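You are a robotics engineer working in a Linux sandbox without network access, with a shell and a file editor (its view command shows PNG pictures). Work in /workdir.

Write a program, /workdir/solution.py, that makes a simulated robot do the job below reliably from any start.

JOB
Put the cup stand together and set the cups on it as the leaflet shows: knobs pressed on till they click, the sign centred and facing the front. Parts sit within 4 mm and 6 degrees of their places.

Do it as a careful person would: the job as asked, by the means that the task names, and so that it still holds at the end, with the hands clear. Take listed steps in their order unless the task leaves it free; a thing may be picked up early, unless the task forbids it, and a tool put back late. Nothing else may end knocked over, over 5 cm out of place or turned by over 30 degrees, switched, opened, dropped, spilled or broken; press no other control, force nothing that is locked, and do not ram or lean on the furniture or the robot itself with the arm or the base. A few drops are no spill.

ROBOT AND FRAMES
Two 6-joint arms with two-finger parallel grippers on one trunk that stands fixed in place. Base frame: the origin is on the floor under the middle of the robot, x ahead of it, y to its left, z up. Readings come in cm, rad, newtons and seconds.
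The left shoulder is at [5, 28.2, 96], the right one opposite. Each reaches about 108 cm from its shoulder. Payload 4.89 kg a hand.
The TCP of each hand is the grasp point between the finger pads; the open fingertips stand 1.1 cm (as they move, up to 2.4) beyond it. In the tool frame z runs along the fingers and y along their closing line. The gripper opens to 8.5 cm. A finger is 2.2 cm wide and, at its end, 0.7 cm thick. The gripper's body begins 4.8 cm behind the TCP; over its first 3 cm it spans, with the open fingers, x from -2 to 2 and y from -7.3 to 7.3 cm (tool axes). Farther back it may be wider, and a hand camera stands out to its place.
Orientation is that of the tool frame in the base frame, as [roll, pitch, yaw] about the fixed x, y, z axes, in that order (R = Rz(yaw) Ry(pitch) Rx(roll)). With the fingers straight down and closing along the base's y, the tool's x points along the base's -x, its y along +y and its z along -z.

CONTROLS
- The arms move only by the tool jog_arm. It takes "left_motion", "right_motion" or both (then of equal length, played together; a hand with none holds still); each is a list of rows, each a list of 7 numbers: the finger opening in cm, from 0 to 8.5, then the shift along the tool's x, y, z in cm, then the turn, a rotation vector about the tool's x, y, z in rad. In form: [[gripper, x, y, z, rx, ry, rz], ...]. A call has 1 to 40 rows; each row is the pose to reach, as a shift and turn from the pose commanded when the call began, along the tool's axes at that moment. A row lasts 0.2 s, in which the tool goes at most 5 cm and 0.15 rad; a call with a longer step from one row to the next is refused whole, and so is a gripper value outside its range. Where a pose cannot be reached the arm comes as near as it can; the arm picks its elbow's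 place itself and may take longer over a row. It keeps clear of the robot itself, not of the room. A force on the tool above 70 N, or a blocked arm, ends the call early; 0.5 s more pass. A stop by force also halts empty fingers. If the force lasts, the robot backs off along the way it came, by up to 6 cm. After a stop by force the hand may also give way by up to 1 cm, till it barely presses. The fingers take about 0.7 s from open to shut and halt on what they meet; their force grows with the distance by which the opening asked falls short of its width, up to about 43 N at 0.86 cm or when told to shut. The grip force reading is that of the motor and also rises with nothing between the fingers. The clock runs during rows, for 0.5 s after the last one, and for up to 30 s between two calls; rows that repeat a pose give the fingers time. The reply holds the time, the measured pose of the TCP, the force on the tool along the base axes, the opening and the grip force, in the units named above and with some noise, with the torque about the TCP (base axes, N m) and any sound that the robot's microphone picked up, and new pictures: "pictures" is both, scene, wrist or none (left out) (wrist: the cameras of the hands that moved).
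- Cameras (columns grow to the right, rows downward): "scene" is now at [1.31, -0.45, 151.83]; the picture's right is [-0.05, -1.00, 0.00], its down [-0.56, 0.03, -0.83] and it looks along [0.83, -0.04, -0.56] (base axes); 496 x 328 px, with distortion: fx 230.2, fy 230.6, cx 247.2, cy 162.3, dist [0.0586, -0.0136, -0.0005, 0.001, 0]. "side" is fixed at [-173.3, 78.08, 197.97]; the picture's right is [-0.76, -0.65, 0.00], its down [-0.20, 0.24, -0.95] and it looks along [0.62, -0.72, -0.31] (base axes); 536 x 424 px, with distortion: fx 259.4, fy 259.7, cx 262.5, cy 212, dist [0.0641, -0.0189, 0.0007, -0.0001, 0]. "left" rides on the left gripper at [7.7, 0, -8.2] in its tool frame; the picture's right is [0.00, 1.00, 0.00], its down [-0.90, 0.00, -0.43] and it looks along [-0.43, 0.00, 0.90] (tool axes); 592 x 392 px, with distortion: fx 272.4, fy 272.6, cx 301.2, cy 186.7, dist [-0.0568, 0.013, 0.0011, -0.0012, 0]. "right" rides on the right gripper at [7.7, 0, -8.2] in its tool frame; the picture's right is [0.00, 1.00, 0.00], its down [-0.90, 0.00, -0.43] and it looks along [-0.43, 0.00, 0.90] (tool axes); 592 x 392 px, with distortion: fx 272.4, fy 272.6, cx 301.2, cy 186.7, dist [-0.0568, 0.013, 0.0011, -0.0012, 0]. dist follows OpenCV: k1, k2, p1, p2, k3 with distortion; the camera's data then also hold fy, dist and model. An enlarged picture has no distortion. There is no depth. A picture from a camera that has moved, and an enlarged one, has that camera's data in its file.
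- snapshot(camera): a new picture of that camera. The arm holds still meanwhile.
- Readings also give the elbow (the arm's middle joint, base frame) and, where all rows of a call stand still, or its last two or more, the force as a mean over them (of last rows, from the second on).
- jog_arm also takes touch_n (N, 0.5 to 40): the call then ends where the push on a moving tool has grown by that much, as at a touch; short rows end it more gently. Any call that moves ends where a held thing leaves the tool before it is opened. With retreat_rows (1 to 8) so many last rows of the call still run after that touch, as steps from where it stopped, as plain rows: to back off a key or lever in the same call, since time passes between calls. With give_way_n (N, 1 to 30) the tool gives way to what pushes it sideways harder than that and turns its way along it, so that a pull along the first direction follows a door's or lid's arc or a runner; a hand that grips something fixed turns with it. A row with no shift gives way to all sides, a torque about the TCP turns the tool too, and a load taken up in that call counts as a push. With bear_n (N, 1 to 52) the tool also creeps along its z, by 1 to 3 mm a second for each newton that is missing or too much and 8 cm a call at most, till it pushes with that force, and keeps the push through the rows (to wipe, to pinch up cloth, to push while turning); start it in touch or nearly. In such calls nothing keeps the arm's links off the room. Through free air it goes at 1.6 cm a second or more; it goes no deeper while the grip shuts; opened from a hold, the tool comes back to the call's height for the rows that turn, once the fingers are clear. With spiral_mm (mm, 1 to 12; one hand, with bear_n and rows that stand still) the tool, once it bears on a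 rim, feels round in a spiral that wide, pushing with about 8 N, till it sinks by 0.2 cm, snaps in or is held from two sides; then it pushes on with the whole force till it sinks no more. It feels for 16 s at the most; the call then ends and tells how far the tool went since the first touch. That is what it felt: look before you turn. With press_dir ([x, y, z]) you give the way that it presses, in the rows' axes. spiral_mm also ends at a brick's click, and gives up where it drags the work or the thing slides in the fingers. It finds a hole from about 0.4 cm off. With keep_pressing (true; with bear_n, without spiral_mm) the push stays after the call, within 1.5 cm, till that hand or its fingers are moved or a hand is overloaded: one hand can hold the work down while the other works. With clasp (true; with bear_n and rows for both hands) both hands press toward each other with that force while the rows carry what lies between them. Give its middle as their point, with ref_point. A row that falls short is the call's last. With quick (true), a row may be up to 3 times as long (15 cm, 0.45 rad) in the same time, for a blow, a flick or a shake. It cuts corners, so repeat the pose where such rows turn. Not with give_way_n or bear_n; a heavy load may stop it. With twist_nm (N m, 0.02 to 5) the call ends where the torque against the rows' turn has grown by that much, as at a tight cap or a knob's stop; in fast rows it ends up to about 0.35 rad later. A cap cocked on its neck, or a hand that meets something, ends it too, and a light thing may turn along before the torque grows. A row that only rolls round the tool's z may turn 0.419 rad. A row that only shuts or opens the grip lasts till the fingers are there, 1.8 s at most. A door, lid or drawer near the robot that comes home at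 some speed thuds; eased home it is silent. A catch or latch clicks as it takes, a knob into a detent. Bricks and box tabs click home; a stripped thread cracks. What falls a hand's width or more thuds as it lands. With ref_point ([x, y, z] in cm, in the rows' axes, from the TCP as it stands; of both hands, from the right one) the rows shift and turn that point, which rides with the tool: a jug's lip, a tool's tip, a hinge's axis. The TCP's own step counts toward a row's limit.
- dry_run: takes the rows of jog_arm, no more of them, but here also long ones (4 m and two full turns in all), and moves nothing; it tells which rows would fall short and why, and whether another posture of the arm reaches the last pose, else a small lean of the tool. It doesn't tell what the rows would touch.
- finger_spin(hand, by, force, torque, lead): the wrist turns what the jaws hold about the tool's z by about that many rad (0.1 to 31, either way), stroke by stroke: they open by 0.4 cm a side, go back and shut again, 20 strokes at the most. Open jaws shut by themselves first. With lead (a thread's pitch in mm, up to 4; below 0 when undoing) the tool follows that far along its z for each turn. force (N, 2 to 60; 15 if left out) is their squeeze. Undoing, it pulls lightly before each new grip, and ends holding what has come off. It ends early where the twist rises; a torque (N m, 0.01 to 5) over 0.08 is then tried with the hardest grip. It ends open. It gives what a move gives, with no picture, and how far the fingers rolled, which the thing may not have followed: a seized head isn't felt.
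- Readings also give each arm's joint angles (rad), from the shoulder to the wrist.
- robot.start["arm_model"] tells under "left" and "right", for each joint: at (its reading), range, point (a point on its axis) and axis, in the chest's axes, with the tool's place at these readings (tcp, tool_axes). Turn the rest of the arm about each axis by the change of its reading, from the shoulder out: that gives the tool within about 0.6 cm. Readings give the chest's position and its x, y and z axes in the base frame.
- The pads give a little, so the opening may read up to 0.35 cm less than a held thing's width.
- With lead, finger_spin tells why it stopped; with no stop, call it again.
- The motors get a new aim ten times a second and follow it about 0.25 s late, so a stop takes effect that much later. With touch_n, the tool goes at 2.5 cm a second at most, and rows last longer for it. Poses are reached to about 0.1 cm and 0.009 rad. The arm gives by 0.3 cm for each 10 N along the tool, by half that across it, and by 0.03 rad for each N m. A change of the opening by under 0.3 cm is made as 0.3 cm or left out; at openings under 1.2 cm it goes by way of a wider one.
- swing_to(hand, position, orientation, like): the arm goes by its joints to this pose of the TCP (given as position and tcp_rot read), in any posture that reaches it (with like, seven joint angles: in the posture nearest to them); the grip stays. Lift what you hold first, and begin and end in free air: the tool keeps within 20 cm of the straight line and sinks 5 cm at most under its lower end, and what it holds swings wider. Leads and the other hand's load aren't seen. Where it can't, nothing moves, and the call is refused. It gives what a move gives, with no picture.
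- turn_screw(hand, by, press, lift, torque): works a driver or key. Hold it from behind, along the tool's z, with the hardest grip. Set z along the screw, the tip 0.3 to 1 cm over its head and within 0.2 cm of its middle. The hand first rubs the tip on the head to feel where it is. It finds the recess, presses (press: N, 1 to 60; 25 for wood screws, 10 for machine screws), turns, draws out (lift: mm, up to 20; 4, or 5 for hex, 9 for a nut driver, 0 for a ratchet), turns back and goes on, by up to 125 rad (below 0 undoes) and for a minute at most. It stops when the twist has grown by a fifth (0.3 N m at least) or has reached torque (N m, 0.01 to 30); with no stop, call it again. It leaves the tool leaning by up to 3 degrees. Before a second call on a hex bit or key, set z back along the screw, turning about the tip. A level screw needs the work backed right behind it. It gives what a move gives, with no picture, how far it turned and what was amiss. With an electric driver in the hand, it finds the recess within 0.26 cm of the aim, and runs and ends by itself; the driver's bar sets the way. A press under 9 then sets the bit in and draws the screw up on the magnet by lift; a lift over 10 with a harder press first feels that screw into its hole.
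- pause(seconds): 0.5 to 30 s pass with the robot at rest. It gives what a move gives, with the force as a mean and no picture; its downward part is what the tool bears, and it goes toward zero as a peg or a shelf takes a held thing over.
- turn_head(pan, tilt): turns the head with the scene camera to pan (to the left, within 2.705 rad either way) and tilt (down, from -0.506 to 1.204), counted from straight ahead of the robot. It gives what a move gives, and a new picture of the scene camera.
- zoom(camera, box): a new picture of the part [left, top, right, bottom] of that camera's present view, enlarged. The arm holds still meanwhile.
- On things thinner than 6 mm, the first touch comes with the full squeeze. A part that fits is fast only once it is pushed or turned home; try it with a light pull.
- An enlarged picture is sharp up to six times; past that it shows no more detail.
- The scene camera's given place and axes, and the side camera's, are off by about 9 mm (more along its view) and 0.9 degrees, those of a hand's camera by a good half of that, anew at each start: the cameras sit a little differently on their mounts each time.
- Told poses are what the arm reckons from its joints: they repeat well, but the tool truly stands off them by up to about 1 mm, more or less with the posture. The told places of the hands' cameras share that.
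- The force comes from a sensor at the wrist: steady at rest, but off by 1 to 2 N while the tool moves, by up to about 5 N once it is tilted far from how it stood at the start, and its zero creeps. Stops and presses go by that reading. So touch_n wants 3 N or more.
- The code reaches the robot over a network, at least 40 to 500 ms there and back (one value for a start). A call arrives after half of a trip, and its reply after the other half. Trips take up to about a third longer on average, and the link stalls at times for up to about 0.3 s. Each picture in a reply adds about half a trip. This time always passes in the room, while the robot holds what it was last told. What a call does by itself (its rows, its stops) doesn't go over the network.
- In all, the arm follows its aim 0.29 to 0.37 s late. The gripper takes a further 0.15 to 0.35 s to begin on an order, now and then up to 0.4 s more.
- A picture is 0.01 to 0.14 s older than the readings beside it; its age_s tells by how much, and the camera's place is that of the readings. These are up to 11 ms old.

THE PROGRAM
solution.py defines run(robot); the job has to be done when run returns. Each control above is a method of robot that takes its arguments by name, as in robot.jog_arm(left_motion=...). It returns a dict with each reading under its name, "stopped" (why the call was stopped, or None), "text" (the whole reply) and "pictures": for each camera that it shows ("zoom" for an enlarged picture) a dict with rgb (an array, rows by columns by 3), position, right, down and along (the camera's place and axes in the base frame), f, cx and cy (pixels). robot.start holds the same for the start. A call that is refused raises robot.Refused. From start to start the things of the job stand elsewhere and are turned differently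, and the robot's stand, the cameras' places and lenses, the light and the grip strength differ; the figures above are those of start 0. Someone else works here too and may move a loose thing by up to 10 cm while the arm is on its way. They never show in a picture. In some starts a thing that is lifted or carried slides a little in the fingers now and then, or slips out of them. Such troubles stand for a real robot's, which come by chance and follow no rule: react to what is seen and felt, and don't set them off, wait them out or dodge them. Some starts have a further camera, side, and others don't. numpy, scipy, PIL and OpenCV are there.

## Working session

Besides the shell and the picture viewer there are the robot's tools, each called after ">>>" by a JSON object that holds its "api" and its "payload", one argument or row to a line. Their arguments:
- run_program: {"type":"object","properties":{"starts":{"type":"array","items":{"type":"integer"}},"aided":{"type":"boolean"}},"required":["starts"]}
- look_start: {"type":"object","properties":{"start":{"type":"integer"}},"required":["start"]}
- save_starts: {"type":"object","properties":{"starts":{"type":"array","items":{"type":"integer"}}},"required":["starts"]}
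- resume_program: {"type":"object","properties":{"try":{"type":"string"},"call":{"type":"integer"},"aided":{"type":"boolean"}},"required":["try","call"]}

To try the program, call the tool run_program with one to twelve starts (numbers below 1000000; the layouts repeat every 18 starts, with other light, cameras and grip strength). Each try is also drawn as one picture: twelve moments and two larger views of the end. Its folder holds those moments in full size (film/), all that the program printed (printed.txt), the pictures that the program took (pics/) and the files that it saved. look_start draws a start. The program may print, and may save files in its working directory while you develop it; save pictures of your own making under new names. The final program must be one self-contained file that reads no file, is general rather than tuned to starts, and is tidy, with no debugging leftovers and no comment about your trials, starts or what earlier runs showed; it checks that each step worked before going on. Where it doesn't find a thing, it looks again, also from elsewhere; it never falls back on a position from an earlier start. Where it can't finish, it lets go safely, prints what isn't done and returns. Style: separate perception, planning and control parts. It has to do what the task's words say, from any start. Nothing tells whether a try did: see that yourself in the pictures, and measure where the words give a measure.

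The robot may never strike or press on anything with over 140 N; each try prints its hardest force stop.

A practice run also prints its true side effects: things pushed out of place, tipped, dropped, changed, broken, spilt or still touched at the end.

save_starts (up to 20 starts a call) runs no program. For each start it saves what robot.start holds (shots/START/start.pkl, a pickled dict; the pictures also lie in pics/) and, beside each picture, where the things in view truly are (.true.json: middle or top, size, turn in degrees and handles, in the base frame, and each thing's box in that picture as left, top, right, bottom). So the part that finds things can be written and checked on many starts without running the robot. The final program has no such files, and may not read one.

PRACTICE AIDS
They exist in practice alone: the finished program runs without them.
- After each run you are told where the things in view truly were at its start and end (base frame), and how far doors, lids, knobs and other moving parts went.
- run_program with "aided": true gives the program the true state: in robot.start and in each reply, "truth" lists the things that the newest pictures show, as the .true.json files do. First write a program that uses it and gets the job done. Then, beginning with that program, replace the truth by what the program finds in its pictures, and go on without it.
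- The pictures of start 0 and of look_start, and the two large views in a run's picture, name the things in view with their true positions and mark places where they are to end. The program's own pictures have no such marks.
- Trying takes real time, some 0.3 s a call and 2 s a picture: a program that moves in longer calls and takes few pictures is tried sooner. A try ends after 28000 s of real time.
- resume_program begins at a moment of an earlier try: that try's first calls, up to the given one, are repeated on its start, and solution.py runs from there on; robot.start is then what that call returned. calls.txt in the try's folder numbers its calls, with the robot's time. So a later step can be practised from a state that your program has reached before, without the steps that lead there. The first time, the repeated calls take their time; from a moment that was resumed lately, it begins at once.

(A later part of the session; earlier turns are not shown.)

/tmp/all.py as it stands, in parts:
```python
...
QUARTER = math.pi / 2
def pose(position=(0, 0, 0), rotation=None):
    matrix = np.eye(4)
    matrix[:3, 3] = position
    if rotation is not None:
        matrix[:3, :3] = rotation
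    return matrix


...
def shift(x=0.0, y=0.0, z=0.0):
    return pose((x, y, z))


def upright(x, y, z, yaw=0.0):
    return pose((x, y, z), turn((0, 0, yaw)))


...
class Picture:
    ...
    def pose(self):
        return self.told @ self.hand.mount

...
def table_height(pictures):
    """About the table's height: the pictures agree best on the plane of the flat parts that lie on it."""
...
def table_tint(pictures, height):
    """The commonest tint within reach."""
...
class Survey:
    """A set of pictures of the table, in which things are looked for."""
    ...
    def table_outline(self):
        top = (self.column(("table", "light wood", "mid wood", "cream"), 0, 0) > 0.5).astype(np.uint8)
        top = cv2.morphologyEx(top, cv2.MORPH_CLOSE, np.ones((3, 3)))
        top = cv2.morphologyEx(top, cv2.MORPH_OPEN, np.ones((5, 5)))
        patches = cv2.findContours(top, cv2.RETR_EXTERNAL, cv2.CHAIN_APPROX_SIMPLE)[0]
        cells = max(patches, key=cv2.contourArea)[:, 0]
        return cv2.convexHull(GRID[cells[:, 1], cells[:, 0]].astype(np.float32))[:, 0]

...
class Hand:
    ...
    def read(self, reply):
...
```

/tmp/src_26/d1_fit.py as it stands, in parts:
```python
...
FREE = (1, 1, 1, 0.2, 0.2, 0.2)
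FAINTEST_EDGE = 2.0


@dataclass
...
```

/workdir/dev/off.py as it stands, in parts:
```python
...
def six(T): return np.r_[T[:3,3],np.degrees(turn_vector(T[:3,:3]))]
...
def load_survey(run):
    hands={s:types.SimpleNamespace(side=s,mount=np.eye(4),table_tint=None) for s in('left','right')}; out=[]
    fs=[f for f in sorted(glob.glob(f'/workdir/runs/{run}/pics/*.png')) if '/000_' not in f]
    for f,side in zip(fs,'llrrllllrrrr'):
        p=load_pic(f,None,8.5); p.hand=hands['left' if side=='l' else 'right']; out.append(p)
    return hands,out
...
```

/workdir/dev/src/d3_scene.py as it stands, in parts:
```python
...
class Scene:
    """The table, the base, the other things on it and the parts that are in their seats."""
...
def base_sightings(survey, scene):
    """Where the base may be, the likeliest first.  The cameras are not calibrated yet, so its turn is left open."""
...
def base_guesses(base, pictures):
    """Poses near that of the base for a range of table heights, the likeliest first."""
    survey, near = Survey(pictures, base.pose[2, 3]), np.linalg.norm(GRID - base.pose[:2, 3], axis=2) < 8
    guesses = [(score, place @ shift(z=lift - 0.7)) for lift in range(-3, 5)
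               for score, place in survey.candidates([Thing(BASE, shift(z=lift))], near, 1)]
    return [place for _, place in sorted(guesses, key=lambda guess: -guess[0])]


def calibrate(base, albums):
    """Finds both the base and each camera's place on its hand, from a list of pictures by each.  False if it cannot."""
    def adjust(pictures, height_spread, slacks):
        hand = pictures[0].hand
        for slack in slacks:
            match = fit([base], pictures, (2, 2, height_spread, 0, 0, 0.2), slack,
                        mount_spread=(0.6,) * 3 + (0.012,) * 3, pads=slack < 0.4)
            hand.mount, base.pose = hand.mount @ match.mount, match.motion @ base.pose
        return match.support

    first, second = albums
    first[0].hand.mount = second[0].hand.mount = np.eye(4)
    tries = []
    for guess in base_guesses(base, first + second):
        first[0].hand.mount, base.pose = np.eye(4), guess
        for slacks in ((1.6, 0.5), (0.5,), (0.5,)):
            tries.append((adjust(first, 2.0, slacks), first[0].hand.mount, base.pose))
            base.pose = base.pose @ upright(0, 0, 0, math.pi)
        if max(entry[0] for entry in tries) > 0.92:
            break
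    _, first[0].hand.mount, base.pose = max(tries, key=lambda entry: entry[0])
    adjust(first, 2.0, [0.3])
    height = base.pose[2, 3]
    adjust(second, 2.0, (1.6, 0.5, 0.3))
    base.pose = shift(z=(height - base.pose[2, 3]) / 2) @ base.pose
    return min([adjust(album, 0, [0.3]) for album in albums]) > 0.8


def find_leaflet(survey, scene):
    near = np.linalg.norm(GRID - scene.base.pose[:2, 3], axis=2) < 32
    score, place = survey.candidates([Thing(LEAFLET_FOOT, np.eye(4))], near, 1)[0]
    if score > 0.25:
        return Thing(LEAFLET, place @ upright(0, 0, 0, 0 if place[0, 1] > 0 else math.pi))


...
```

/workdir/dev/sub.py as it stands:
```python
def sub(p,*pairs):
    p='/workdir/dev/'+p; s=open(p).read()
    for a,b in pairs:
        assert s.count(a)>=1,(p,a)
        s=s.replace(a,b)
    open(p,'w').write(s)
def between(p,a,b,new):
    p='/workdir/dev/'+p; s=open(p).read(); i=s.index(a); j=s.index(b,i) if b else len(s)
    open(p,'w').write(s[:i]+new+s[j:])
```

View /tmp/s.png

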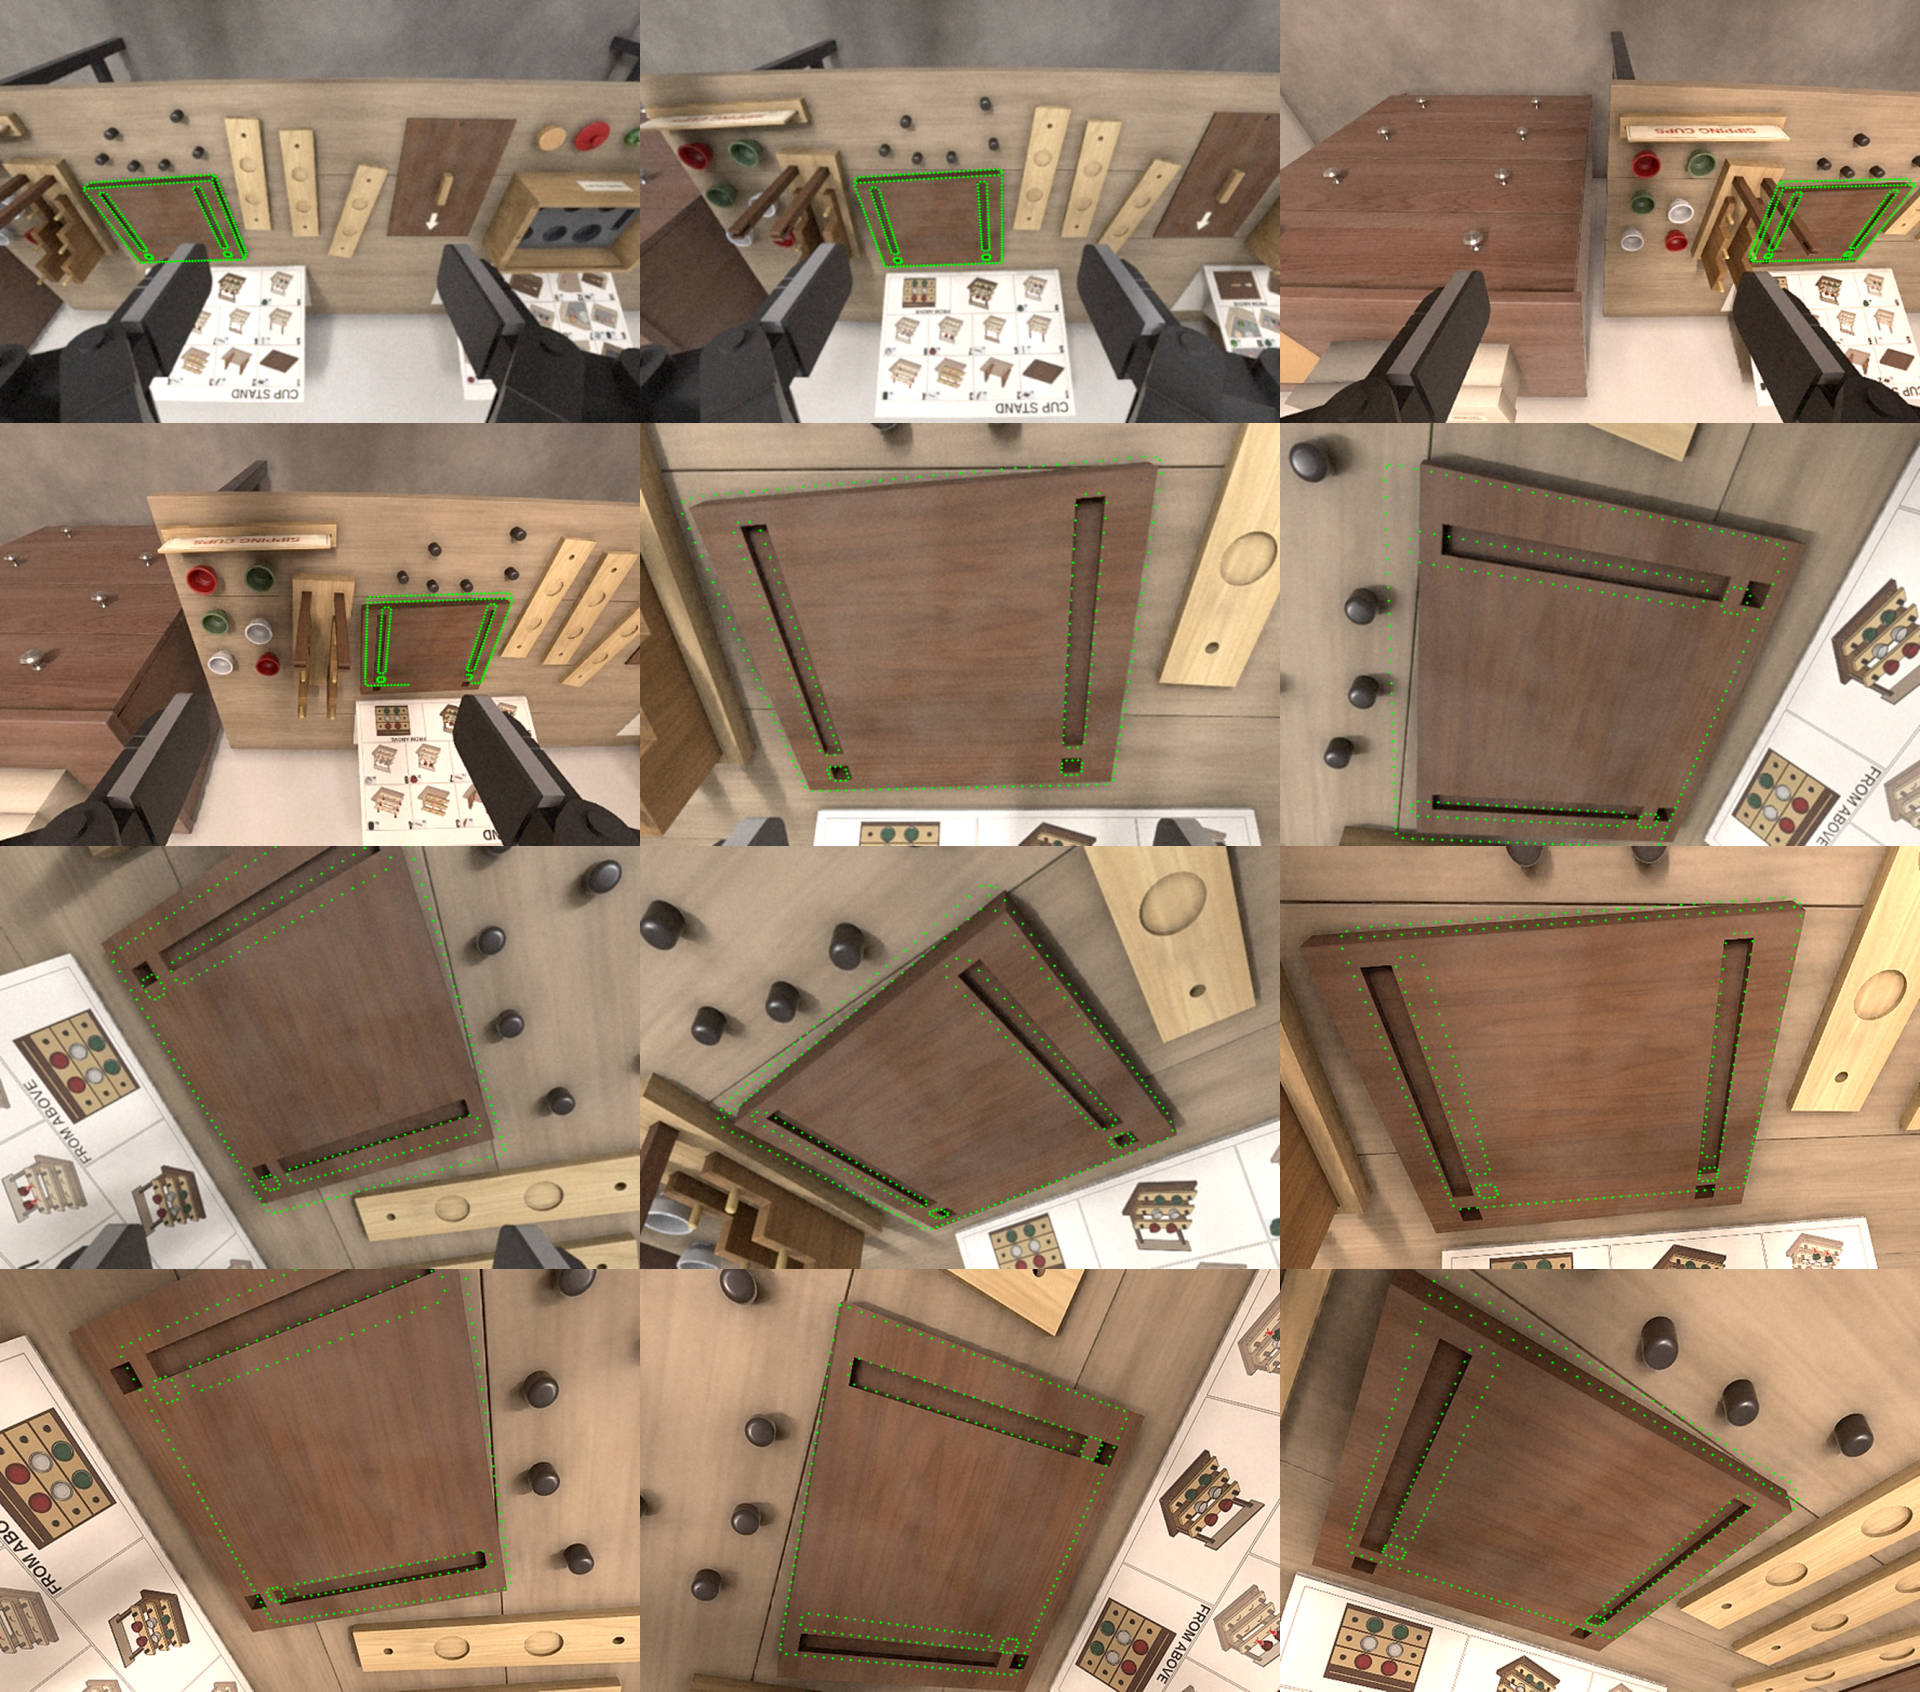

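```bash
cd /workdir/dev && cat src/f2_views.py src/g_control.py; ls ../runs | wc -l; ls ../runs | cut -c1-3 | uniq -c | tr '\n' ' '
```

```text
# ---- Where to look from ----

SAFE_HEIGHT = 114.0
CHECK_VIEWS = ((0, 28, 0.2), (-1.2, 30, 0.2), (1.0, 30, 0.3))
BASE_VIEWS = ((0, 36, 0.15), (-1.3, 38, 0.1), (1.2, 40, 0.1), (-0.6, 42, 0.6))


def rest_pose(arm):
    return hand_pose((50, 42 * arm.outward, SAFE_HEIGHT), 0, 0.25)


def survey_poses(arm):
    return [hand_pose((58, 42 * arm.outward - 5, SAFE_HEIGHT), 0, 0.25),
            hand_pose((62, 14 * arm.outward - 5, SAFE_HEIGHT), 0, 0.2)]


def search_views(arm, centre):
    """Further views of the table on this arm's side: the point, yaw, distance and tilt of each."""
    spots = (((-12, 8), 0.9), ((8, 25), -0.9), ((-12, 35), 0), ((10, 5), -1.2))
    return [(centre + (x, y * arm.outward, 0), yaw, 40, 0.1) for (x, y), yaw in spots]


def view_pose(arm, point, yaw, distance, tilt, floor):
    """A pose from which the camera looks at the point, leaning as far as reach needs and staying above the floor."""
    for lean in np.arange(0, 0.9, 0.1):
        away = unit(np.append(point[:2] - arm.shoulder[:2], 0))
        rotation = turn(np.cross(away, UP) * lean) @ hand_pose((0, 0, 0), yaw * arm.outward, tilt)[:3, :3]
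        sight = rotation @ CAMERA[:3, :3] @ unit((0, -0.2, 1))
        place = pose(point - distance * sight - rotation @ CAMERA[:3, 3], rotation)
        place[:3, 3] += sight / sight[2] * max(floor - gripper(WIDE).moved(place).corners()[:, 2].min(), 0)
        if arm.slack(place) > 2:
            break
    return arm.drawn_in(place)


# =============================================================================
# CONTROL
# =============================================================================

TOUCH = 5.0
CREEP = 0.12
STILL = np.zeros(6)


class Setback(Exception):
    """A step did not work; it may be tried again after a new look."""


class Hand:
    """One arm with its gripper and its camera."""

    def __init__(self, robot, side):
        self.robot, self.side, self.arm = robot, side, Arm(side)
        self.lens = robot.start["pictures"][side]
        self.grip = WIDE
        self.mount, self.table_tint = np.eye(4), None
        self.load = self.hold = self.transfer = None
        self.sounds = ""
        self.read(robot.start)

    def read(self, reply):
        rotation = Rotation.from_euler("xyz", reply[f"{self.side}_tcp_rot"]).as_matrix()
        self.pose = pose(reply[f"{self.side}_position"], rotation)
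        self.opening = reply[f"{self.side}_opening"]
        self.force, self.torque = (np.array(reply[f"{self.side}_wrist_{name}"]) for name in ("force", "torque"))
        self.stopped = reply.get("stopped")
        self.sounds += reply.get("heard") or ""
        if self.load:
            self.load.pose = self.pose @ self.hold

    def holds(self):
        """Whether the fingers stand as far apart as the part is wide.  They close further on a knob's rounded top."""
        give = 0.125 if self.transfer.thing.shape is KNOB else 0.4
        return -give < self.opening - self.transfer.grip.width < self.transfer.grip.leeway

    def pads(self):
        """The pose at which the pads touch what they hold."""
        return self.pose @ shift(z=fingertip(self.opening) - 0.6)

    def body(self):
        """The gripper and what it holds, in the tool's frame."""
        if self.load:
            return gripper(self.opening) + self.load.shape.solid.moved(self.hold)
        return gripper(self.opening) + fingers(self.grip)

    def jog(self, rows, **options):
        rows = [[float(self.grip), *map(float, row)] for row in rows]
        try:
            self.read(self.robot.jog_arm(**{f"{self.side}_motion": rows}, pictures="none", **options))
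        except self.robot.Refused as refusal:
            raise Setback(f"a move was refused: {refusal}") from refusal
        return not self.stopped

    def follow(self, poses, **options):
        """Goes through the poses, one to a row.  False if something stopped it."""
        poses = list(poses) + [poses[-1]] * (not options)
        while poses:
            rows = []
            while poses and len(rows) < 40 and (not rows or norm(rows[-1][3:]) < 2.4):
                step = inverse(self.pose) @ poses.pop(0)
                rows.append(np.append(step[:3, 3], turn_vector(step[:3, :3])))
            if not self.jog(rows, **options):
                return False
        return True

    def move(self, goal, step=2.0, **options):
        """Goes straight to the pose, so far in each row."""
        return self.follow(self.arm.glide(self.pose, goal, step), **options)

    def rise(self, height, step=1.0):
        return self.move(shift(z=height) @ self.pose, step)

    def settle(self, goal):
        """Goes to a pose near by, and makes up for what the foot of the load then lacks."""
        for _ in range(3):
            self.move(goal, 0.3)
            if apart(self.pose @ self.hold, goal @ self.hold) < 0.035:
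                break

    def sink(self, depth):
        """Goes straight down so far.  False if it met something first."""
        return depth < 0.05 or self.move(shift(z=-depth) @ self.pose, CREEP, touch_n=TOUCH)

    def creep(self, depth):
        """The same in small steps, to stop at a push that is too light to turn the load between the pads."""
        force, torque = self.force, self.torque
        for _ in range(round(depth / CREEP)):
            self.rise(-CREEP)
            if self.force[2] - force[2] > 4 or abs((self.torque - torque) @ self.pose[:3, 1]) > 0.22:
                return False
        return True

    def set_fingers(self, opening):
        self.grip = opening
        self.jog([STILL])

    def press(self, force, seconds=0.4, **options):
        """Bears straight down with that force."""
        down = [float(value) for value in -self.pose[2, :3]]
        self.jog([STILL] * round(seconds / 0.2), bear_n=force, press_dir=down, **options)

    def picture(self, points=None):
        """A new picture from this hand's camera, enlarged around the points if there are any."""
        box = None if points is None else zoom_box(self.lens, self.pose @ CAMERA, points)
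        if box:
            data = self.robot.zoom(camera=self.side, box=box)["pictures"]["zoom"]
        else:
            data = self.robot.snapshot(camera=self.side)["pictures"][self.side]
        return Picture(data, self)
149
      1 002       1 003       3 004       1 005       1 006       1 007       1 008       1 009       9 010       1 011       1 012       1 013       1 014       4 015      12 016       1 017      12 018       1 019      12 020      12 021      12 022      12 023      12 024      12 025      12 026      12 027 
```

```bash
cd /workdir/dev && cat src/f1_grips.py
```

```text
# ---- Grips ----

TILTS = np.arange(-5, 6) * 0.15
FALLEN_TILTS = (0, 0.3, -0.3, 0.6, 0.8, 0.95, -0.6)
TIP_CLEARANCE = 0.25
PACKED_DEPTH = {SIDE: 1.0, POST: 2.0, SIGN: 1.2}
HOVER = 1.3
PECK = 0.14


@dataclass(eq=False)
class Grip:
    """The tool's pose in a part's frame, the width between the pads there and its leeway, and how awkward it is."""
    pose: np.ndarray
    width: float
    opening: float
    cost: float
    leeway: float = 0.2


def pinches(shape):
    """Where an upright part is taken: the point, the tool's yaw, the width, how far the pads go past, a cost."""
    across, along = (math.pi / 2, -math.pi / 2), (0, math.pi)
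    if shape is SIDE:
        points = [((0, 4, 8.5), 0), ((0, 4, 9.1), 0.2), ((0, -1.5, 5.2), 1.5)]
        return [(point, yaw, 1.6, 1.8, cost + 3 * (yaw < 0)) for point, cost in points for yaw in across]
    if shape is SHELF:
        return [((x, 0, 0), yaw, 5.6, 0.9, 0.3 * abs(x + 2 * math.cos(yaw)) + 0.05 * x * x)
                for x in (0, -2, 2, -4.5, 4.5, -8, 8, -11, 11) for yaw in along]
    if shape is POST:
        return [((0, 0, z), yaw, 1.6, 1.8, 0.3 * (z - 16) + (yaw in along)) for z in (16.5, 17.5) for yaw in across + along]
    if shape is SIGN:
        return [((x, 0, 3.6), yaw, 0.5, 1.8, 0.25 * abs(x)) for x in range(-6, 7, 2) for yaw in along]
    if shape is KNOB:
        return [((0, 0, 0), 0, 1.8, 0.9, 0)]
    return [((0, 0, 2.9), 0, 5.0, 1.3, 0)]


def fallen_pinches(shape):
    """Where a part that has fallen over is taken: the point in its own frame, the width there and the tool's yaw."""
    return {
        SIDE: [((0, 6, 9.0), 6.0, 0), ((0, 6, 8.2), 6.0, 0)],
        SHELF: [((x, 0, 1.2), 5.6, 0) for x in (0, -4.5, 4.5, -8, 8, -11, 11)],
        KNOB: [((0, 0, 1.75), 1.8, 0), ((0, 0, 0.25), 1.8, 0), ((0, 0, 1.0), 2.0, QUARTER)],
        POST: [((0, 0, z), 1.6, 0) for z in (10, 7, 13, 4, 15.5, 1.5, 17.5)],
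        SIGN: [((x, 0, 2.75), 5.5, 0) for x in (0, -3, 3, -6, 6, -9, 9)],
        CUP: [((0, 0, 2.9), 5.0, 0), ((0, 0, 1.7), 4.6, 0)],
    }[shape]


def lying(shape):
    """The ways of lying in which the part has grips of its own."""
    return [rest for rest in FALLEN[shape] if shape is SHELF or rest[2, 2] > -0.9]


@functools.cache
def grips(shape):
    """All ways to hold the part, the best first."""
    options = [(np.eye(4), *pinch, tilt) for pinch in pinches(shape) for tilt in TILTS]
    for rest, (point, width, yaw), back, tilt in itertools.product(lying(shape), fallen_pinches(shape), (0, math.pi), FALLEN_TILTS):
        options.append((rest, apply(rest, point), yaw + back, width, 1.1, 6 + 0.2 * norm(apply(rest, point)[:2]), tilt))
    found = []
    for rest, (x, y, z), yaw, width, past, cost, tilt in options:
        clearance = min(TIP_CLEARANCE, 0.3 * apply(rest, shape.corners)[:, 2].max())
        z = max(z, clearance + past * math.cos(tilt) + 1.1 * abs(math.sin(tilt)))
        place = inverse(rest) @ hand_pose((x, y, z), yaw, tilt) @ shift(z=past - fingertip(width))
        if gripper(width + 0.8).moved(place).gap(shape.solid) > 0.25:
            found.append(Grip(place, width, width + 1.7, cost + 4 * abs(tilt - 0.02) + 6 * tilt ** 2))
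    return sorted(found, key=lambda grip: grip.cost)


def rough_grips(knob):
    """Grips from all sides, and off its middle too, that serve only to get a knob out of a tight corner."""
    foot = np.append(knob.middle()[:2], knob.corners()[:, 2].min())
    for aside, yaw, tilt in itertools.product((0, -0.7, 0.7), np.arange(36) * math.pi / 18, np.arange(-7, 8) * 0.15):
        height = TIP_CLEARANCE + 1.1 * (math.cos(tilt) + abs(math.sin(tilt)))
        place = upright(*foot, yaw) @ hand_pose((aside, 0, height), 0, tilt) @ shift(z=1.1 - fingertip(1.8))
        askew = abs(math.sin(2 * (yaw - math.atan2(knob.pose[1, 2], knob.pose[0, 2])))) * knob.is_fallen()
        yield Grip(inverse(knob.pose) @ place, 1.8, 3.0 + 0.3 * askew, 3 * abs(aside) + 4 * tilt ** 2 + 2 * askew, 1.0)


def rim_grips():
    """Grips for sliding the base: one finger in a groove, the other outside."""
    return [Grip(hand_pose((x, y, 1.5 + fingertip(2.7)), yaw), 2.7, 3.5, 0.1 * abs(y))
            for x in (-12.16, 12.16) for y in (-8, -4, 0) for yaw in (math.pi / 2, -math.pi / 2)]


def spins(shape):
    """The turns about the upright axis that leave the part looking the same."""
    return np.array([upright(0, 0, 0, 2 * math.pi * k / shape.symmetry) for k in range(shape.symmetry)])


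def strain(arm, poses, rise):
    """How hard it is for the arm to take these poses and to rise from them; infinite where it cannot."""
    slack = np.minimum(arm.slack(poses), arm.slack(shift(z=rise) @ poses))
    tilt = np.arccos(np.clip(-poses[..., 2, 2], -1, 1))
    cost = 0.6 * np.maximum(5 - slack, 0) + 0.4 * np.abs(arm.roll(poses)) + 20 * np.maximum(tilt - 0.8, 0)
    return np.where((slack < SLACK) | (tilt > 1.3), np.inf, cost)


def tightness(arm, place, body, obstacles, rise):
    """How tight it is for the hand at this pose and on its way up; infinite where it would touch."""
    if arm.clearance(place, body, obstacles) < 0.12:
        return math.inf
    gap = min(arm.clearance(shift(z=z) @ place, body, obstacles) for z in (1.0, rise))
    return math.inf if gap < 0.3 else 5 * max(1.1 - gap, 0)


def blindness(place, grip, obstacles, rise):
    """The cost of the hand's camera not seeing the foot of a part that it holds so high over that place."""
    foot, eye = place[:3, 3] + rise * UP, (place @ grip.pose @ CAMERA)[:3, 3] + rise * UP
    return 3.0 * obstacles.hides(eye, (foot + unit((eye - foot) * (1, 1, 0)))[None])[0]


def best_spin(arm, place, shape, grip, obstacles, rise, budget=math.inf):
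    """The easiest of the part's like poses at this place for the grip, and its cost."""
    poses = place @ spins(shape)
    strains = strain(arm, poses @ grip.pose, rise)
    body = gripper(grip.opening) + fingers(grip.width)
    best = None, math.inf
    for k in np.argsort(strains):
        if strains[k] >= min(budget, best[1]):
            break
        cost = strains[k] + tightness(arm, poses[k] @ grip.pose, body, obstacles, rise)
        cost += blindness(poses[k], grip, obstacles, rise)
        best = (poses[k], cost) if cost < best[1] else best
    return best


def pecks(home):
    """Spots round a pose of the tool at which to feel for a hollow.  A held part is least certain along the pads."""
    closing = unit(home[:3, 1] * (1, 1, 0))
    steps = sorted((x * x + 2 * y * y, x, y) for x in range(-3, 4) for y in range(-2, 3))
    return [tuple(PECK * (x * np.cross(closing, UP) + y * closing)[:2]) for rank, x, y in steps if rank < 12]


# ---- Transfers ----


@dataclass(eq=False)
class Transfer:
    """A way to take a part and to set it down or to pass it onward, with the part's poses at both ends."""
    hand: object
    thing: Thing
    grip: Grip
    start: np.ndarray
    goal: np.ndarray
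    cost: float
    onward: "Transfer" = None


def socket_depth(thing):
    """How deep the part may stand in whatever it is taken from."""
    return PACKED_DEPTH.get(thing.shape, 1.4)


def lift_out(thing):
    return socket_depth(thing) + 1.6


def taking_cost(scene, hands, thing, place):
    """How hard it would be to take the thing from that place."""
    obstacles, best = scene.obstacles(thing), math.inf
    for grip, hand in itertools.product(grips(thing.shape), hands):
        cost = best_spin(hand.arm, place, thing.shape, grip, obstacles, lift_out(thing), best - grip.cost)[1]
        best = min(best, grip.cost + cost)
    return best


def plan_transfer(scene, hands, things, goal, depth, barred=()):
    """The easiest way, of those not barred, to bring one of the things to the goal, where it goes in so deep; or None."""
    best = None
    for thing in things:
        obstacles = scene.obstacles(thing)
        for grip, hand in itertools.product(grips(thing.shape), hands):
            if (hand, thing, grip) in barred:
                continue
            budget = (best.cost if best else math.inf) - grip.cost
            end, setting = best_spin(hand.arm, goal, thing.shape, grip, obstacles, depth + HOVER, budget)
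            if setting < budget:
                start, taking = best_spin(hand.arm, thing.pose, thing.shape, grip, obstacles, lift_out(thing),
                                          budget - setting)
                if taking + setting < budget:
                    best = Transfer(hand, thing, grip, start, end, grip.cost + taking + setting)
    return best


def carrying_cost(scene, transfer, depth):
    """How much would be at stake on the way, should the part slip; infinite if there is no free way."""
    thing, grip, hold = transfer.thing, transfer.grip, inverse(transfer.grip.pose)
    start, goal = shift(z=lift_out(thing)) @ transfer.start @ grip.pose, shift(z=depth + HOVER) @ transfer.goal @ grip.pose
    body = gripper(grip.width) + thing.shape.solid.moved(hold)
    route = transfer.hand.arm.route(start, goal, body, scene.obstacles(thing), 2, scene.hazard)
    return math.inf if route is None else 0.8 * scene.hazard((np.array(route) @ hold)[:, :3, 3]).sum()


def plan_carrying(scene, hands, things, seat):
    """The easiest transfer of one of the things to the seat for which there is also a free way; or None."""
    barred = []
    while len(barred) < 10:
        transfer = plan_transfer(scene, hands, things, scene.place_of(seat), seat.depth, barred)
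        if not transfer or carrying_cost(scene, transfer, seat.depth) < math.inf:
            return transfer
        barred.append((transfer.hand, transfer.thing, transfer.grip))


def meeting_place(scene, giving, onward):
    """A pose in the air at which both hands can hold the part, each coming aslant from its own side; or None."""
    a, b = giving.grip.pose, onward.grip.pose
    across, down = unit(a[:3, 2] - b[:3, 2]), unit(a[:3, 2] + b[:3, 2])
    frame = pose((a[:3, 3] + b[:3, 3]) / 2, np.array([np.cross(across, down), across, down]).T)
    facing = hand_pose((0, 0, 0), math.pi * (giving.hand.arm.outward > 0)) @ inverse(frame)
    places = np.array([pose((x, y, scene.height + z), turn((0, -lean, 0))) @ facing for x, y, z, lean
                       in itertools.product((72, 78), range(-20, 21, 10), range(14, 42, 4), (0, 0.3, 0.6))])
    costs = 0.2 * places[:, 2, 3] + sum(strain(way.hand.arm, places @ way.grip.pose, 3.0) for way in (giving, onward))
    obstacles = scene.obstacles(giving.thing)
    for k in np.argsort(costs)[:np.isfinite(costs).sum()]:
        giver, taker = (way.hand.arm.solid(places[k] @ way.grip.pose, gripper(way.grip.opening)) for way in (giving, onward))
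        if giver.gap(taker) > 2 and (giver + taker + giving.thing.shape.solid.moved(places[k])).gap(obstacles) > 4:
            return places[k]


def plan_handover(scene, hands, thing, seat):
    """A transfer in which one hand passes the thing to the other, which can bring it to the seat; or None."""
    def ways(hand, place, rise):
        found = [(grip, *best_spin(hand.arm, place, thing.shape, grip, obstacles, rise)) for grip in grips(thing.shape)]
        return [Transfer(hand, thing, grip, place, place, grip.cost + cost) for grip, place, cost in found if cost < math.inf]

    obstacles, pairs = scene.obstacles(thing), []
    for giver, taker in itertools.permutations(hands):
        pairs += itertools.product(ways(giver, thing.pose, lift_out(thing)), ways(taker, scene.place_of(seat), seat.depth + HOVER))
    for giving, onward in sorted(pairs, key=lambda pair: pair[0].cost + pair[1].cost):
        a, b = giving.grip, onward.grip
        if -0.25 < a.pose[:3, 2] @ b.pose[:3, 2] < 0.6 and gripper(a.opening).moved(a.pose).gap(gripper(b.opening).moved(b.pose)) > 2:
            place = meeting_place(scene, giving, onward)
            if place is not None:
                return Transfer(giving.hand, thing, a, giving.start, place, giving.cost + onward.cost, onward)


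def plan_seat(scene, hands, seat, things):
    """The transfer that fills the seat and leaves the best parts for the other seats of its kind; or None."""
    def plan(then, thing, seat):
        transfer = plan_carrying(then, hands, [thing], seat)
        return transfer or (plan_handover(then, hands, thing, seat) if thing.is_fallen() else None)

    if seat.shape.symmetry > 2:
        return plan_carrying(scene, hands, [thing for thing in things if not thing.is_fallen()], seat)
    seats = [other for other in scene.empty_seats() if other.shape is seat.shape][:len(things)]
    scenes = [scene] + [scene.foreseen(scene.base.pose, other) for other in seats[1:]]
    options = [[plan(then, thing, other) for thing in things] for other, then in zip(seats, scenes)]
    orders = [order for order in itertools.permutations(range(len(things))) if options[0][order[0]]]
    if orders:
        order = min(orders, key=lambda order: sum(row[k].cost if row[k] else 30 for row, k in zip(options, order)))
        return options[0][order[0]]


def free_spots(scene, thing, near, keep_out=Solid.of(), margin=2.8):
    """Spots on the table with room for the thing and, if possible, for a margin; the handiest near a point first."""
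    area = scene.open_area(thing) & scene.bare & ~covered(keep_out)
    crowd = ~scene.bare | covered(keep_out + Solid.union(other.solid() for other in scene.others(thing)))
    room = cv2.distanceTransform((~crowd | (scene.inset(GRID) < 1)).astype(np.uint8), cv2.DIST_L2, 3) * CELL
    radius = min(np.linalg.norm(thing.shape.corners[:, :2], axis=1).max(), 4.5)
    cost = (0.3 * np.linalg.norm(GRID - near, axis=2) + 5 * np.maximum(radius + margin - room, 0)
            + np.maximum(GRID[..., 0] - 82, 0) + 2 * np.maximum(radius + margin + 2.2 - scene.inset(GRID), 0))
    cost[~area | (room < radius + 1.5) | (scene.inset(GRID) < radius + 2.0)] = np.inf
    while np.isfinite(cost.min()):
        spot = GRID[np.unravel_index(cost.argmin(), cost.shape)]
        yield np.append(spot, scene.height)
        cost[np.linalg.norm(GRID - spot, axis=2) < 3] = np.inf


def resting_poses(scene, thing, spot):
    """The poses in which the thing has room at the spot: upright where it stands so by itself, else lying."""
    rests = [resting(thing.shape)] * (thing.shape not in (POST, SIGN))
    if not rests or thing.is_fallen():
        rests += lying(thing.shape)
    others = Solid.union(other.solid() for other in scene.others(thing) if other.corners()[:, 2].max() > spot[2] + 0.3)
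    for rest in rests:
        for yaw in yaws_of(Thing(thing.shape, rest), math.pi / 6):
            there = Thing(thing.shape, upright(*spot, yaw) @ rest, thing.colour)
            if (there.solid().gap(others) > 1.0 and scene.inset(there.corners()).min() > 1.0
                    and scene.bare[covered(there.solid())].all()):
                yield there


def plan_parking(scene, hands, thing, keep_out, later):
    """A transfer that sets the thing down outside of the solid, where it is handy in the later scene; or None."""
    best, best_cost = None, math.inf
    for rank, spot in enumerate(itertools.islice(free_spots(scene, thing, thing.pose[:2, 3], keep_out), 40)):
        for there in resting_poses(scene, thing, spot):
            cost = 0.3 * rank + 10 * lean_of(there.pose)
            cost += taking_cost(later, hands, thing, there.pose) if cost < best_cost else math.inf
            transfer = cost < best_cost and plan_transfer(scene, hands, [thing], there.pose, 0)
            if transfer and cost + transfer.cost < best_cost:
                cost += transfer.cost + carrying_cost(scene, transfer, 0)
                best, best_cost = (transfer, cost) if cost < best_cost else (best, best_cost)
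    return best


def plan_stopover(scene, hands, thing, seat):
    """A transfer of the thing to a spot from which it can go to the seat, or at least be stood up; or None."""
    if taking_cost(scene, hands, thing, thing.pose) == math.inf:
        return None
    near = (thing.pose[:2, 3] + scene.place_of(seat)[:2, 3]) / 2 - (12, 0)
    spots = itertools.islice(free_spots(scene, thing, near, margin=2.8 + 2 * thing.is_fallen()), 30)
    best, best_cost = None, math.inf
    for rank, spot in enumerate(itertools.chain([apply(scene.base.pose, (0, 0, 2))] * (thing.shape is SIDE), spots)):
        if best and rank > 5:
            break
        for there in resting_poses(scene, thing, spot):
            transfer = plan_transfer(scene, hands, [thing], there.pose, 0)
            if transfer and rank + transfer.cost < best_cost:
                there.pose = transfer.goal
                then = scene.with_only(*scene.others(thing), there)
                if thing.shape.symmetry > 2 and there.is_fallen():
                    onward, detour = plan_transfer(then, hands, [there], upright(*spot), 0), 15
                else:
                    onward, detour = plan_seat(then, hands, seat, [there]), 0
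                if onward and rank + transfer.cost + onward.cost + detour < best_cost:
                    best, best_cost = transfer, rank + transfer.cost + onward.cost + detour
    return best


def plan_snatch(scene, hands, thing):
    """A transfer that merely takes the thing from where it is, to be laid down elsewhere; or None."""
    obstacles, best = scene.obstacles(thing), None
    for grip, hand in itertools.product(rough_grips(thing) if thing.shape is KNOB else grips(thing.shape), hands):
        place = thing.pose @ grip.pose
        cost = grip.cost + strain(hand.arm, place, lift_out(thing))
        if cost < (best.cost if best else math.inf):
            cost += tightness(hand.arm, place, gripper(grip.opening), obstacles, lift_out(thing))
            if cost < (best.cost if best else math.inf):
                best = Transfer(hand, thing, grip, thing.pose, thing.pose, cost)
    return best


def plan_laying(scene, hand):
    """A pose from which the hand can lower its load, as it is, onto a roomy spot; the present one if there is none."""
    thing, obstacles = hand.load, scene.obstacles(hand.load)
    foot = np.append(thing.middle()[:2], thing.corners()[:, 2].min())
    for spot in itertools.islice(free_spots(scene, thing, foot[:2], margin=6.0), 30):
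        place = shift(*spot + 3 * UP - foot) @ hand.pose
        if np.isfinite(strain(hand.arm, place, -3.0)) and hand.arm.clearance(place, hand.body(), obstacles) > 2:
            return place
    return hand.pose


# ---- Where to build ----

SPARE_REACH = 2.0


def building_strain(scene, hands, places):
    """For each place of the base, how hard the parts that cannot be held aslant are to put on."""
    total = np.zeros(len(places))
    for shape in (SIDE, SHELF, POST, SIGN):
        seats = [seat for seat in scene.seats if seat.shape is shape and not seat.part]
        costs = np.full((len(seats), len(seats), len(places)), 60.0)
        for row, thing in zip(costs, scene.loose(seats[0]) if seats else []):
            obstacles = scene.obstacles(*scene.loose(seats[0]))
            for grip, hand in itertools.product(grips(shape), hands):
                taking = best_spin(hand.arm, thing.pose, shape, grip, obstacles, lift_out(thing))[1]
                for k, seat in enumerate(seats if taking < math.inf else []):
                    poses = places[:, None] @ (seat.pose @ spins(shape) @ grip.pose)
                    row[k] = np.minimum(row[k], grip.cost + taking + strain(hand.arm, poses, seat.depth + HOVER).min(1))
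        total += np.min([costs[range(len(seats)), order].sum(0) for order in itertools.permutations(range(len(seats)))], 0)
    return total


def swept(base, goal):
    """The room that the base passes through as it slides straight to the goal."""
    return Solid.union(BASE.solid.moved(place) for place in slide(base.pose, goal, 3.0))


def slide(start, goal, step):
    """Upright poses from one to the other, both included."""
    spin = wrap(yaw_of(goal) - yaw_of(start))
    count = max(1, math.ceil((apart(start, goal) + 20 * abs(spin)) / step))
    return [upright(*start[:3, 3] + share * (goal[:3, 3] - start[:3, 3]), yaw_of(start) + share * spin)
            for share in np.linspace(0, 1, count + 1)]


def in_the_way(scene, goal):
    """The knobs that the base would push on its way or crowd at the goal."""
    path, end = swept(scene.base, goal), BASE.solid.moved(goal)
    return [thing for thing in scene.others(*scene.stand())
            if thing.shape is KNOB and (thing.solid().gap(path) < 0.8 or thing.solid().gap(end) < 1.2)]


def plan_site(scene, hands):
    """The place for the base, well in from the edge, at which the stand is easiest to build, counting the trouble of sliding it there."""
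    here = scene.base.pose
    offsets = np.array(list(itertools.product(np.arange(-22, 1, 1.0), np.arange(-12, 13, 1.5), (-0.24, -0.12, 0, 0.12, 0.24))))
    places = np.array([upright(here[0, 3] + x, here[1, 3] + y, here[2, 3], yaw_of(here) + yaw) for x, y, yaw in offsets])
    ways = np.hypot(offsets[:, 0], offsets[:, 1]) + 15 * np.abs(offsets[:, 2])
    insets = np.array([scene.inset(apply(place, BASE.corners)).min() for place in places])
    costs = building_strain(scene, hands, shift(SPARE_REACH) @ places) + 0.15 * ways + 2 * (ways > 0)
    costs += 0.15 * np.maximum(10 - insets, 0) ** 2
    fixed = Solid.union(thing.solid() for thing in scene.others(*scene.stand())
                        if thing.shape is not KNOB or taking_cost(scene, hands, thing, thing.pose) == math.inf)
    racks, shelves = (Solid.union(thing.solid() for thing in scene.things if thing.shape is shape) for shape in (RACK, SHELF))
    if scene.leaflet:
        fixed += LEAFLET_FOOT.solid.moved(scene.leaflet.pose)
    least = min(1.0, scene.base.solid().gap(fixed) - 0.1)
    best, best_cost = here, math.inf
    for k in np.argsort(costs):
        if costs[k] >= best_cost:
            break
        if insets[k] > 1.5 and swept(scene.base, places[k]).gap(fixed) >= least:
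            body = BASE.solid.moved(places[k])
            cost = (costs[k] + 2 * len(in_the_way(scene, places[k])) + 4 * max(3.0 - body.gap(racks), 0)
                    + 8 * max(3.0 - body.gap(shelves), 0) + 3 * max(2.5 - body.gap(fixed), 0))
            if cost < best_cost:
                best, best_cost = places[k], cost
    return best


def plan_slide(scene, hands, goal):
    """The easiest way to slide the base to the goal; or None."""
    obstacles, best = scene.obstacles(scene.base), None
    places = np.array(slide(scene.base.pose, goal, 3.0))
    for grip, hand in itertools.product(rim_grips(), hands):
        cost = grip.cost + strain(hand.arm, places @ grip.pose, 4.0).max()
        cost += max(tightness(hand.arm, place @ grip.pose, gripper(grip.opening), obstacles, 4.0) for place in places)
        if cost < (best.cost if best else math.inf):
            best = Transfer(hand, scene.base, grip, scene.base.pose, goal, cost)
    return best
```

```bash
cd /workdir/dev && cp -r src /tmp/src_27 && python - <<'E'
exec(open('sub.py').read())
between('src/d3_scene.py','def calibrate(','def find_leaflet','''def poses_round(place):
    """The pose itself, then poses a little off it to each side, and the same a quarter turn on."""
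    steps = 1.5 * np.vstack([np.zeros(3), np.eye(3), -np.eye(3)])
    return [shift(*step) @ place @ upright(0, 0, 0, yaw) for yaw in (0, QUARTER) for step in steps]


def calibrate(base, albums):
    """Finds both the base and each camera's place on its hand, from a list of pictures by each.  False if it cannot."""
    def adjust(pictures, height_spread, slacks):
        hand = pictures[0].hand
        for slack in slacks:
            match = fit([base], pictures, (2, 2, height_spread, 0, 0, 0.2), slack,
                        mount_spread=(0.6,) * 3 + (0.012,) * 3, pads=slack < 0.4)
            hand.mount, base.pose = hand.mount @ match.mount, match.motion @ base.pose
        return match.support

    def try_out(pictures, guesses):
        hand, tries = pictures[0].hand, []
        for guess in guesses:
            hand.mount, base.pose = np.eye(4), guess
            for slacks in ((1.6, 0.5), (0.5,), (0.5,)):
                tries.append((adjust(pictures, 2.0, slacks), hand.mount, base.pose))
                base.pose = base.pose @ upright(0, 0, 0, math.pi)
            if max(entry[0] for entry in tries) > CLEAR_FIT:
                break
        support, hand.mount, base.pose = max(tries, key=lambda entry: entry[0])
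        return support > CLEAR_FIT

    first, second = albums
    first[0].hand.mount = second[0].hand.mount = np.eye(4)
    if not try_out(first, base_guesses(base, first + second)):
        try_out(first, poses_round(base.pose))
    adjust(first, 2.0, [0.3])
    place = base.pose
    if adjust(second, 2.0, (1.6, 0.5)) < CLEAR_FIT:
        try_out(second, poses_round(place)[:7])
    adjust(second, 2.0, [0.3])
    base.pose = shift(z=(place[2, 3] - base.pose[2, 3]) / 2) @ base.pose
    return min([adjust(album, 0, [0.3]) for album in albums]) > 0.8


''')
sub('src/d1_fit.py',('FAINTEST_EDGE = 2.0\n','FAINTEST_EDGE = 2.0\nCLEAR_FIT = 0.92\n'))
E
cat > t_cal2.py <<'E'
exec(open('/workdir/dev/off.py').read())
_fit=fit
for run in sys.argv[1:]:
    hands,pics=load_survey(run)
    sv=pics[:4]; L=pics[4:8]; R=pics[8:12]
    h=table_height(sv)
    for hd in hands.values(): hd.table_tint=table_tint([p for p in sv if p.hand is hd],h)
    sc=Scene(h); s=Survey(sv,h); sc.table=s.table_outline()
    fit=_fit
    base=base_sightings(s,sc)[0]
    sups=[]
    def fit(*a,**k):
        r=_fit(*a,**k); sups.append(r.support); return r
    t0=time.time(); ok=calibrate(base,[sv[:2]+L,sv[2:]+R])
    print(run,ok,'h',h,six(base.pose)[[0,1,2,5]],'nfit',len(sups),np.array(sups[-2:]),'%.0fs'%(time.time()-t0),flush=True)
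E
python t_cal2.py 027_start212
R=$(ls ../runs | grep '^02[5-7]'); echo $R | xargs -n 18 -P 2 env OMP_NUM_THREADS=1 python t_cal2.py
```

```text
027_start212 True h 73.0 [ 94.6    2.03  73.01 -86.05] nfit 42 [0.96 0.95] 14s
026_start200 True h 73.5 [ 87.34 -13.7   73.07 -91.92] nfit 10 [0.95 0.98] 7s
025_start182 True h 73.5 [ 87.26 -13.82  73.02 -92.05] nfit 10 [0.97 0.98] 8s
026_start201 True h 72.5 [ 90.04   3.69  73.05 -89.14] nfit 10 [0.96 0.94] 7s
025_start183 True h 74.5 [ 89.89   3.73  73.01 -89.11] nfit 10 [0.99 0.96] 7s
026_start202 True h 73.0 [ 87.82  -2.75  73.04 -81.68] nfit 10 [0.97 0.98] 7s
025_start184 True h 72.0 [ 87.64  -2.77  73.01 -81.57] nfit 10 [0.94 0.96] 7s
026_start203 True h 72.5 [ 94.44 -12.62  73.05 -90.56] nfit 10 [0.95 0.94] 7s
026_start204 True h 73.5 [ 87.41  -3.34  73.06 -98.18] nfit 10 [0.98 0.96] 7s
026_start210 True h 72.5 [ 85.98 -12.73  73.07 -84.08] nfit 10 [0.99 0.99] 8s
025_start185 True h 73.5 [ 94.47 -12.62  73.08 -90.61] nfit 94 [0.93 0.96] 26s
027_start205 True h 73.0 [ 88.04  -6.52  72.99 -91.38] nfit 10 [0.96 0.96] 7s
025_start186 True h 73.5 [ 87.3   -3.16  72.96 -98.16] nfit 10 [0.98 0.96] 7s
025_start187 True h 73.5 [ 87.99  -6.41  72.97 -91.24] nfit 10 [0.98 0.96] 7s
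027_start206 True h 73.5 [ 86.85  -1.23  73.02 -87.88] nfit 10 [0.95 0.97] 7s
025_start188 True h 73.0 [ 86.92  -1.31  72.96 -87.95] nfit 10 [0.96 0.95] 7s
027_start207 True h 72.0 [87.88 -2.14 72.99 -5.23] nfit 10 [0.95 0.98] 8s
025_start189 True h 72.5 [87.83 -2.07 72.98 -5.11] nfit 10 [0.98 0.98] 7s
027_start208 True h 72.0 [ 90.5   -7.7   72.95 -98.19] nfit 10 [0.98 0.97] 7s
025_start190 True h 73.0 [ 90.58  -7.72  73.01 -98.14] nfit 10 [0.97 0.97] 7s
027_start209 True h 74.5 [ 83.32  -1.68  72.99 -94.08] nfit 10 [0.98 0.97] 7s
025_start191 True h 74.0 [ 83.33  -1.63  72.98 -94.15] nfit 10 [0.97 0.98] 7s
027_start211 True h 71.5 [89.79 -0.27 72.96 -4.33] nfit 10 [0.99 0.98] 7s
025_start192 True h 74.0 [ 85.94 -12.79  73.03 -84.1 ] nfit 10 [0.97 0.98] 7s
027_start212 True h 73.0 [ 94.6    2.03  73.01 -86.05] nfit 42 [0.96 0.95] 14s
025_start193 True h 72.5 [89.88 -0.27 73.01 -4.26] nfit 10 [0.96 0.98] 7s
027_start213 True h 73.5 [ 85.63  -8.75  72.99 -91.02] nfit 10 [0.93 0.97] 7s
026_start194 True h 73.0 [ 94.64   2.1   73.01 -86.  ] nfit 10 [0.96 0.95] 7s
027_start214 True h 73.0 [ 93.15  -7.83  73.08 -78.72] nfit 10 [0.99 0.97] 7s
026_start195 True h 73.0 [ 85.61  -8.78  73.06 -91.05] nfit 10 [0.96 0.98] 7s
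027_start215 True h 73.0 [ 85.45  -2.3   73.02 -84.16] nfit 10 [0.98 0.98] 7s
026_start196 True h 73.0 [ 93.16  -7.89  72.98 -78.77] nfit 10 [0.98 0.96] 7s
027_start217 True h 73.5 [ 88.85  -8.12  73.05 -87.38] nfit 10 [0.97 0.98] 7s
026_start197 True h 73.5 [ 85.48  -2.27  73.06 -84.1 ] nfit 10 [0.95 0.97] 7s
027_start219 True h 73.0 [ 89.92   3.75  73.01 -89.19] nfit 10 [0.98 0.96] 7s
026_start198 True h 73.0 [ 84.77  -2.93  73.03 -95.62] nfit 10 [0.97 0.98] 7s
026_start199 True h 72.5 [ 88.82  -8.15  72.92 -87.51] nfit 10 [0.94 0.94] 7s
```

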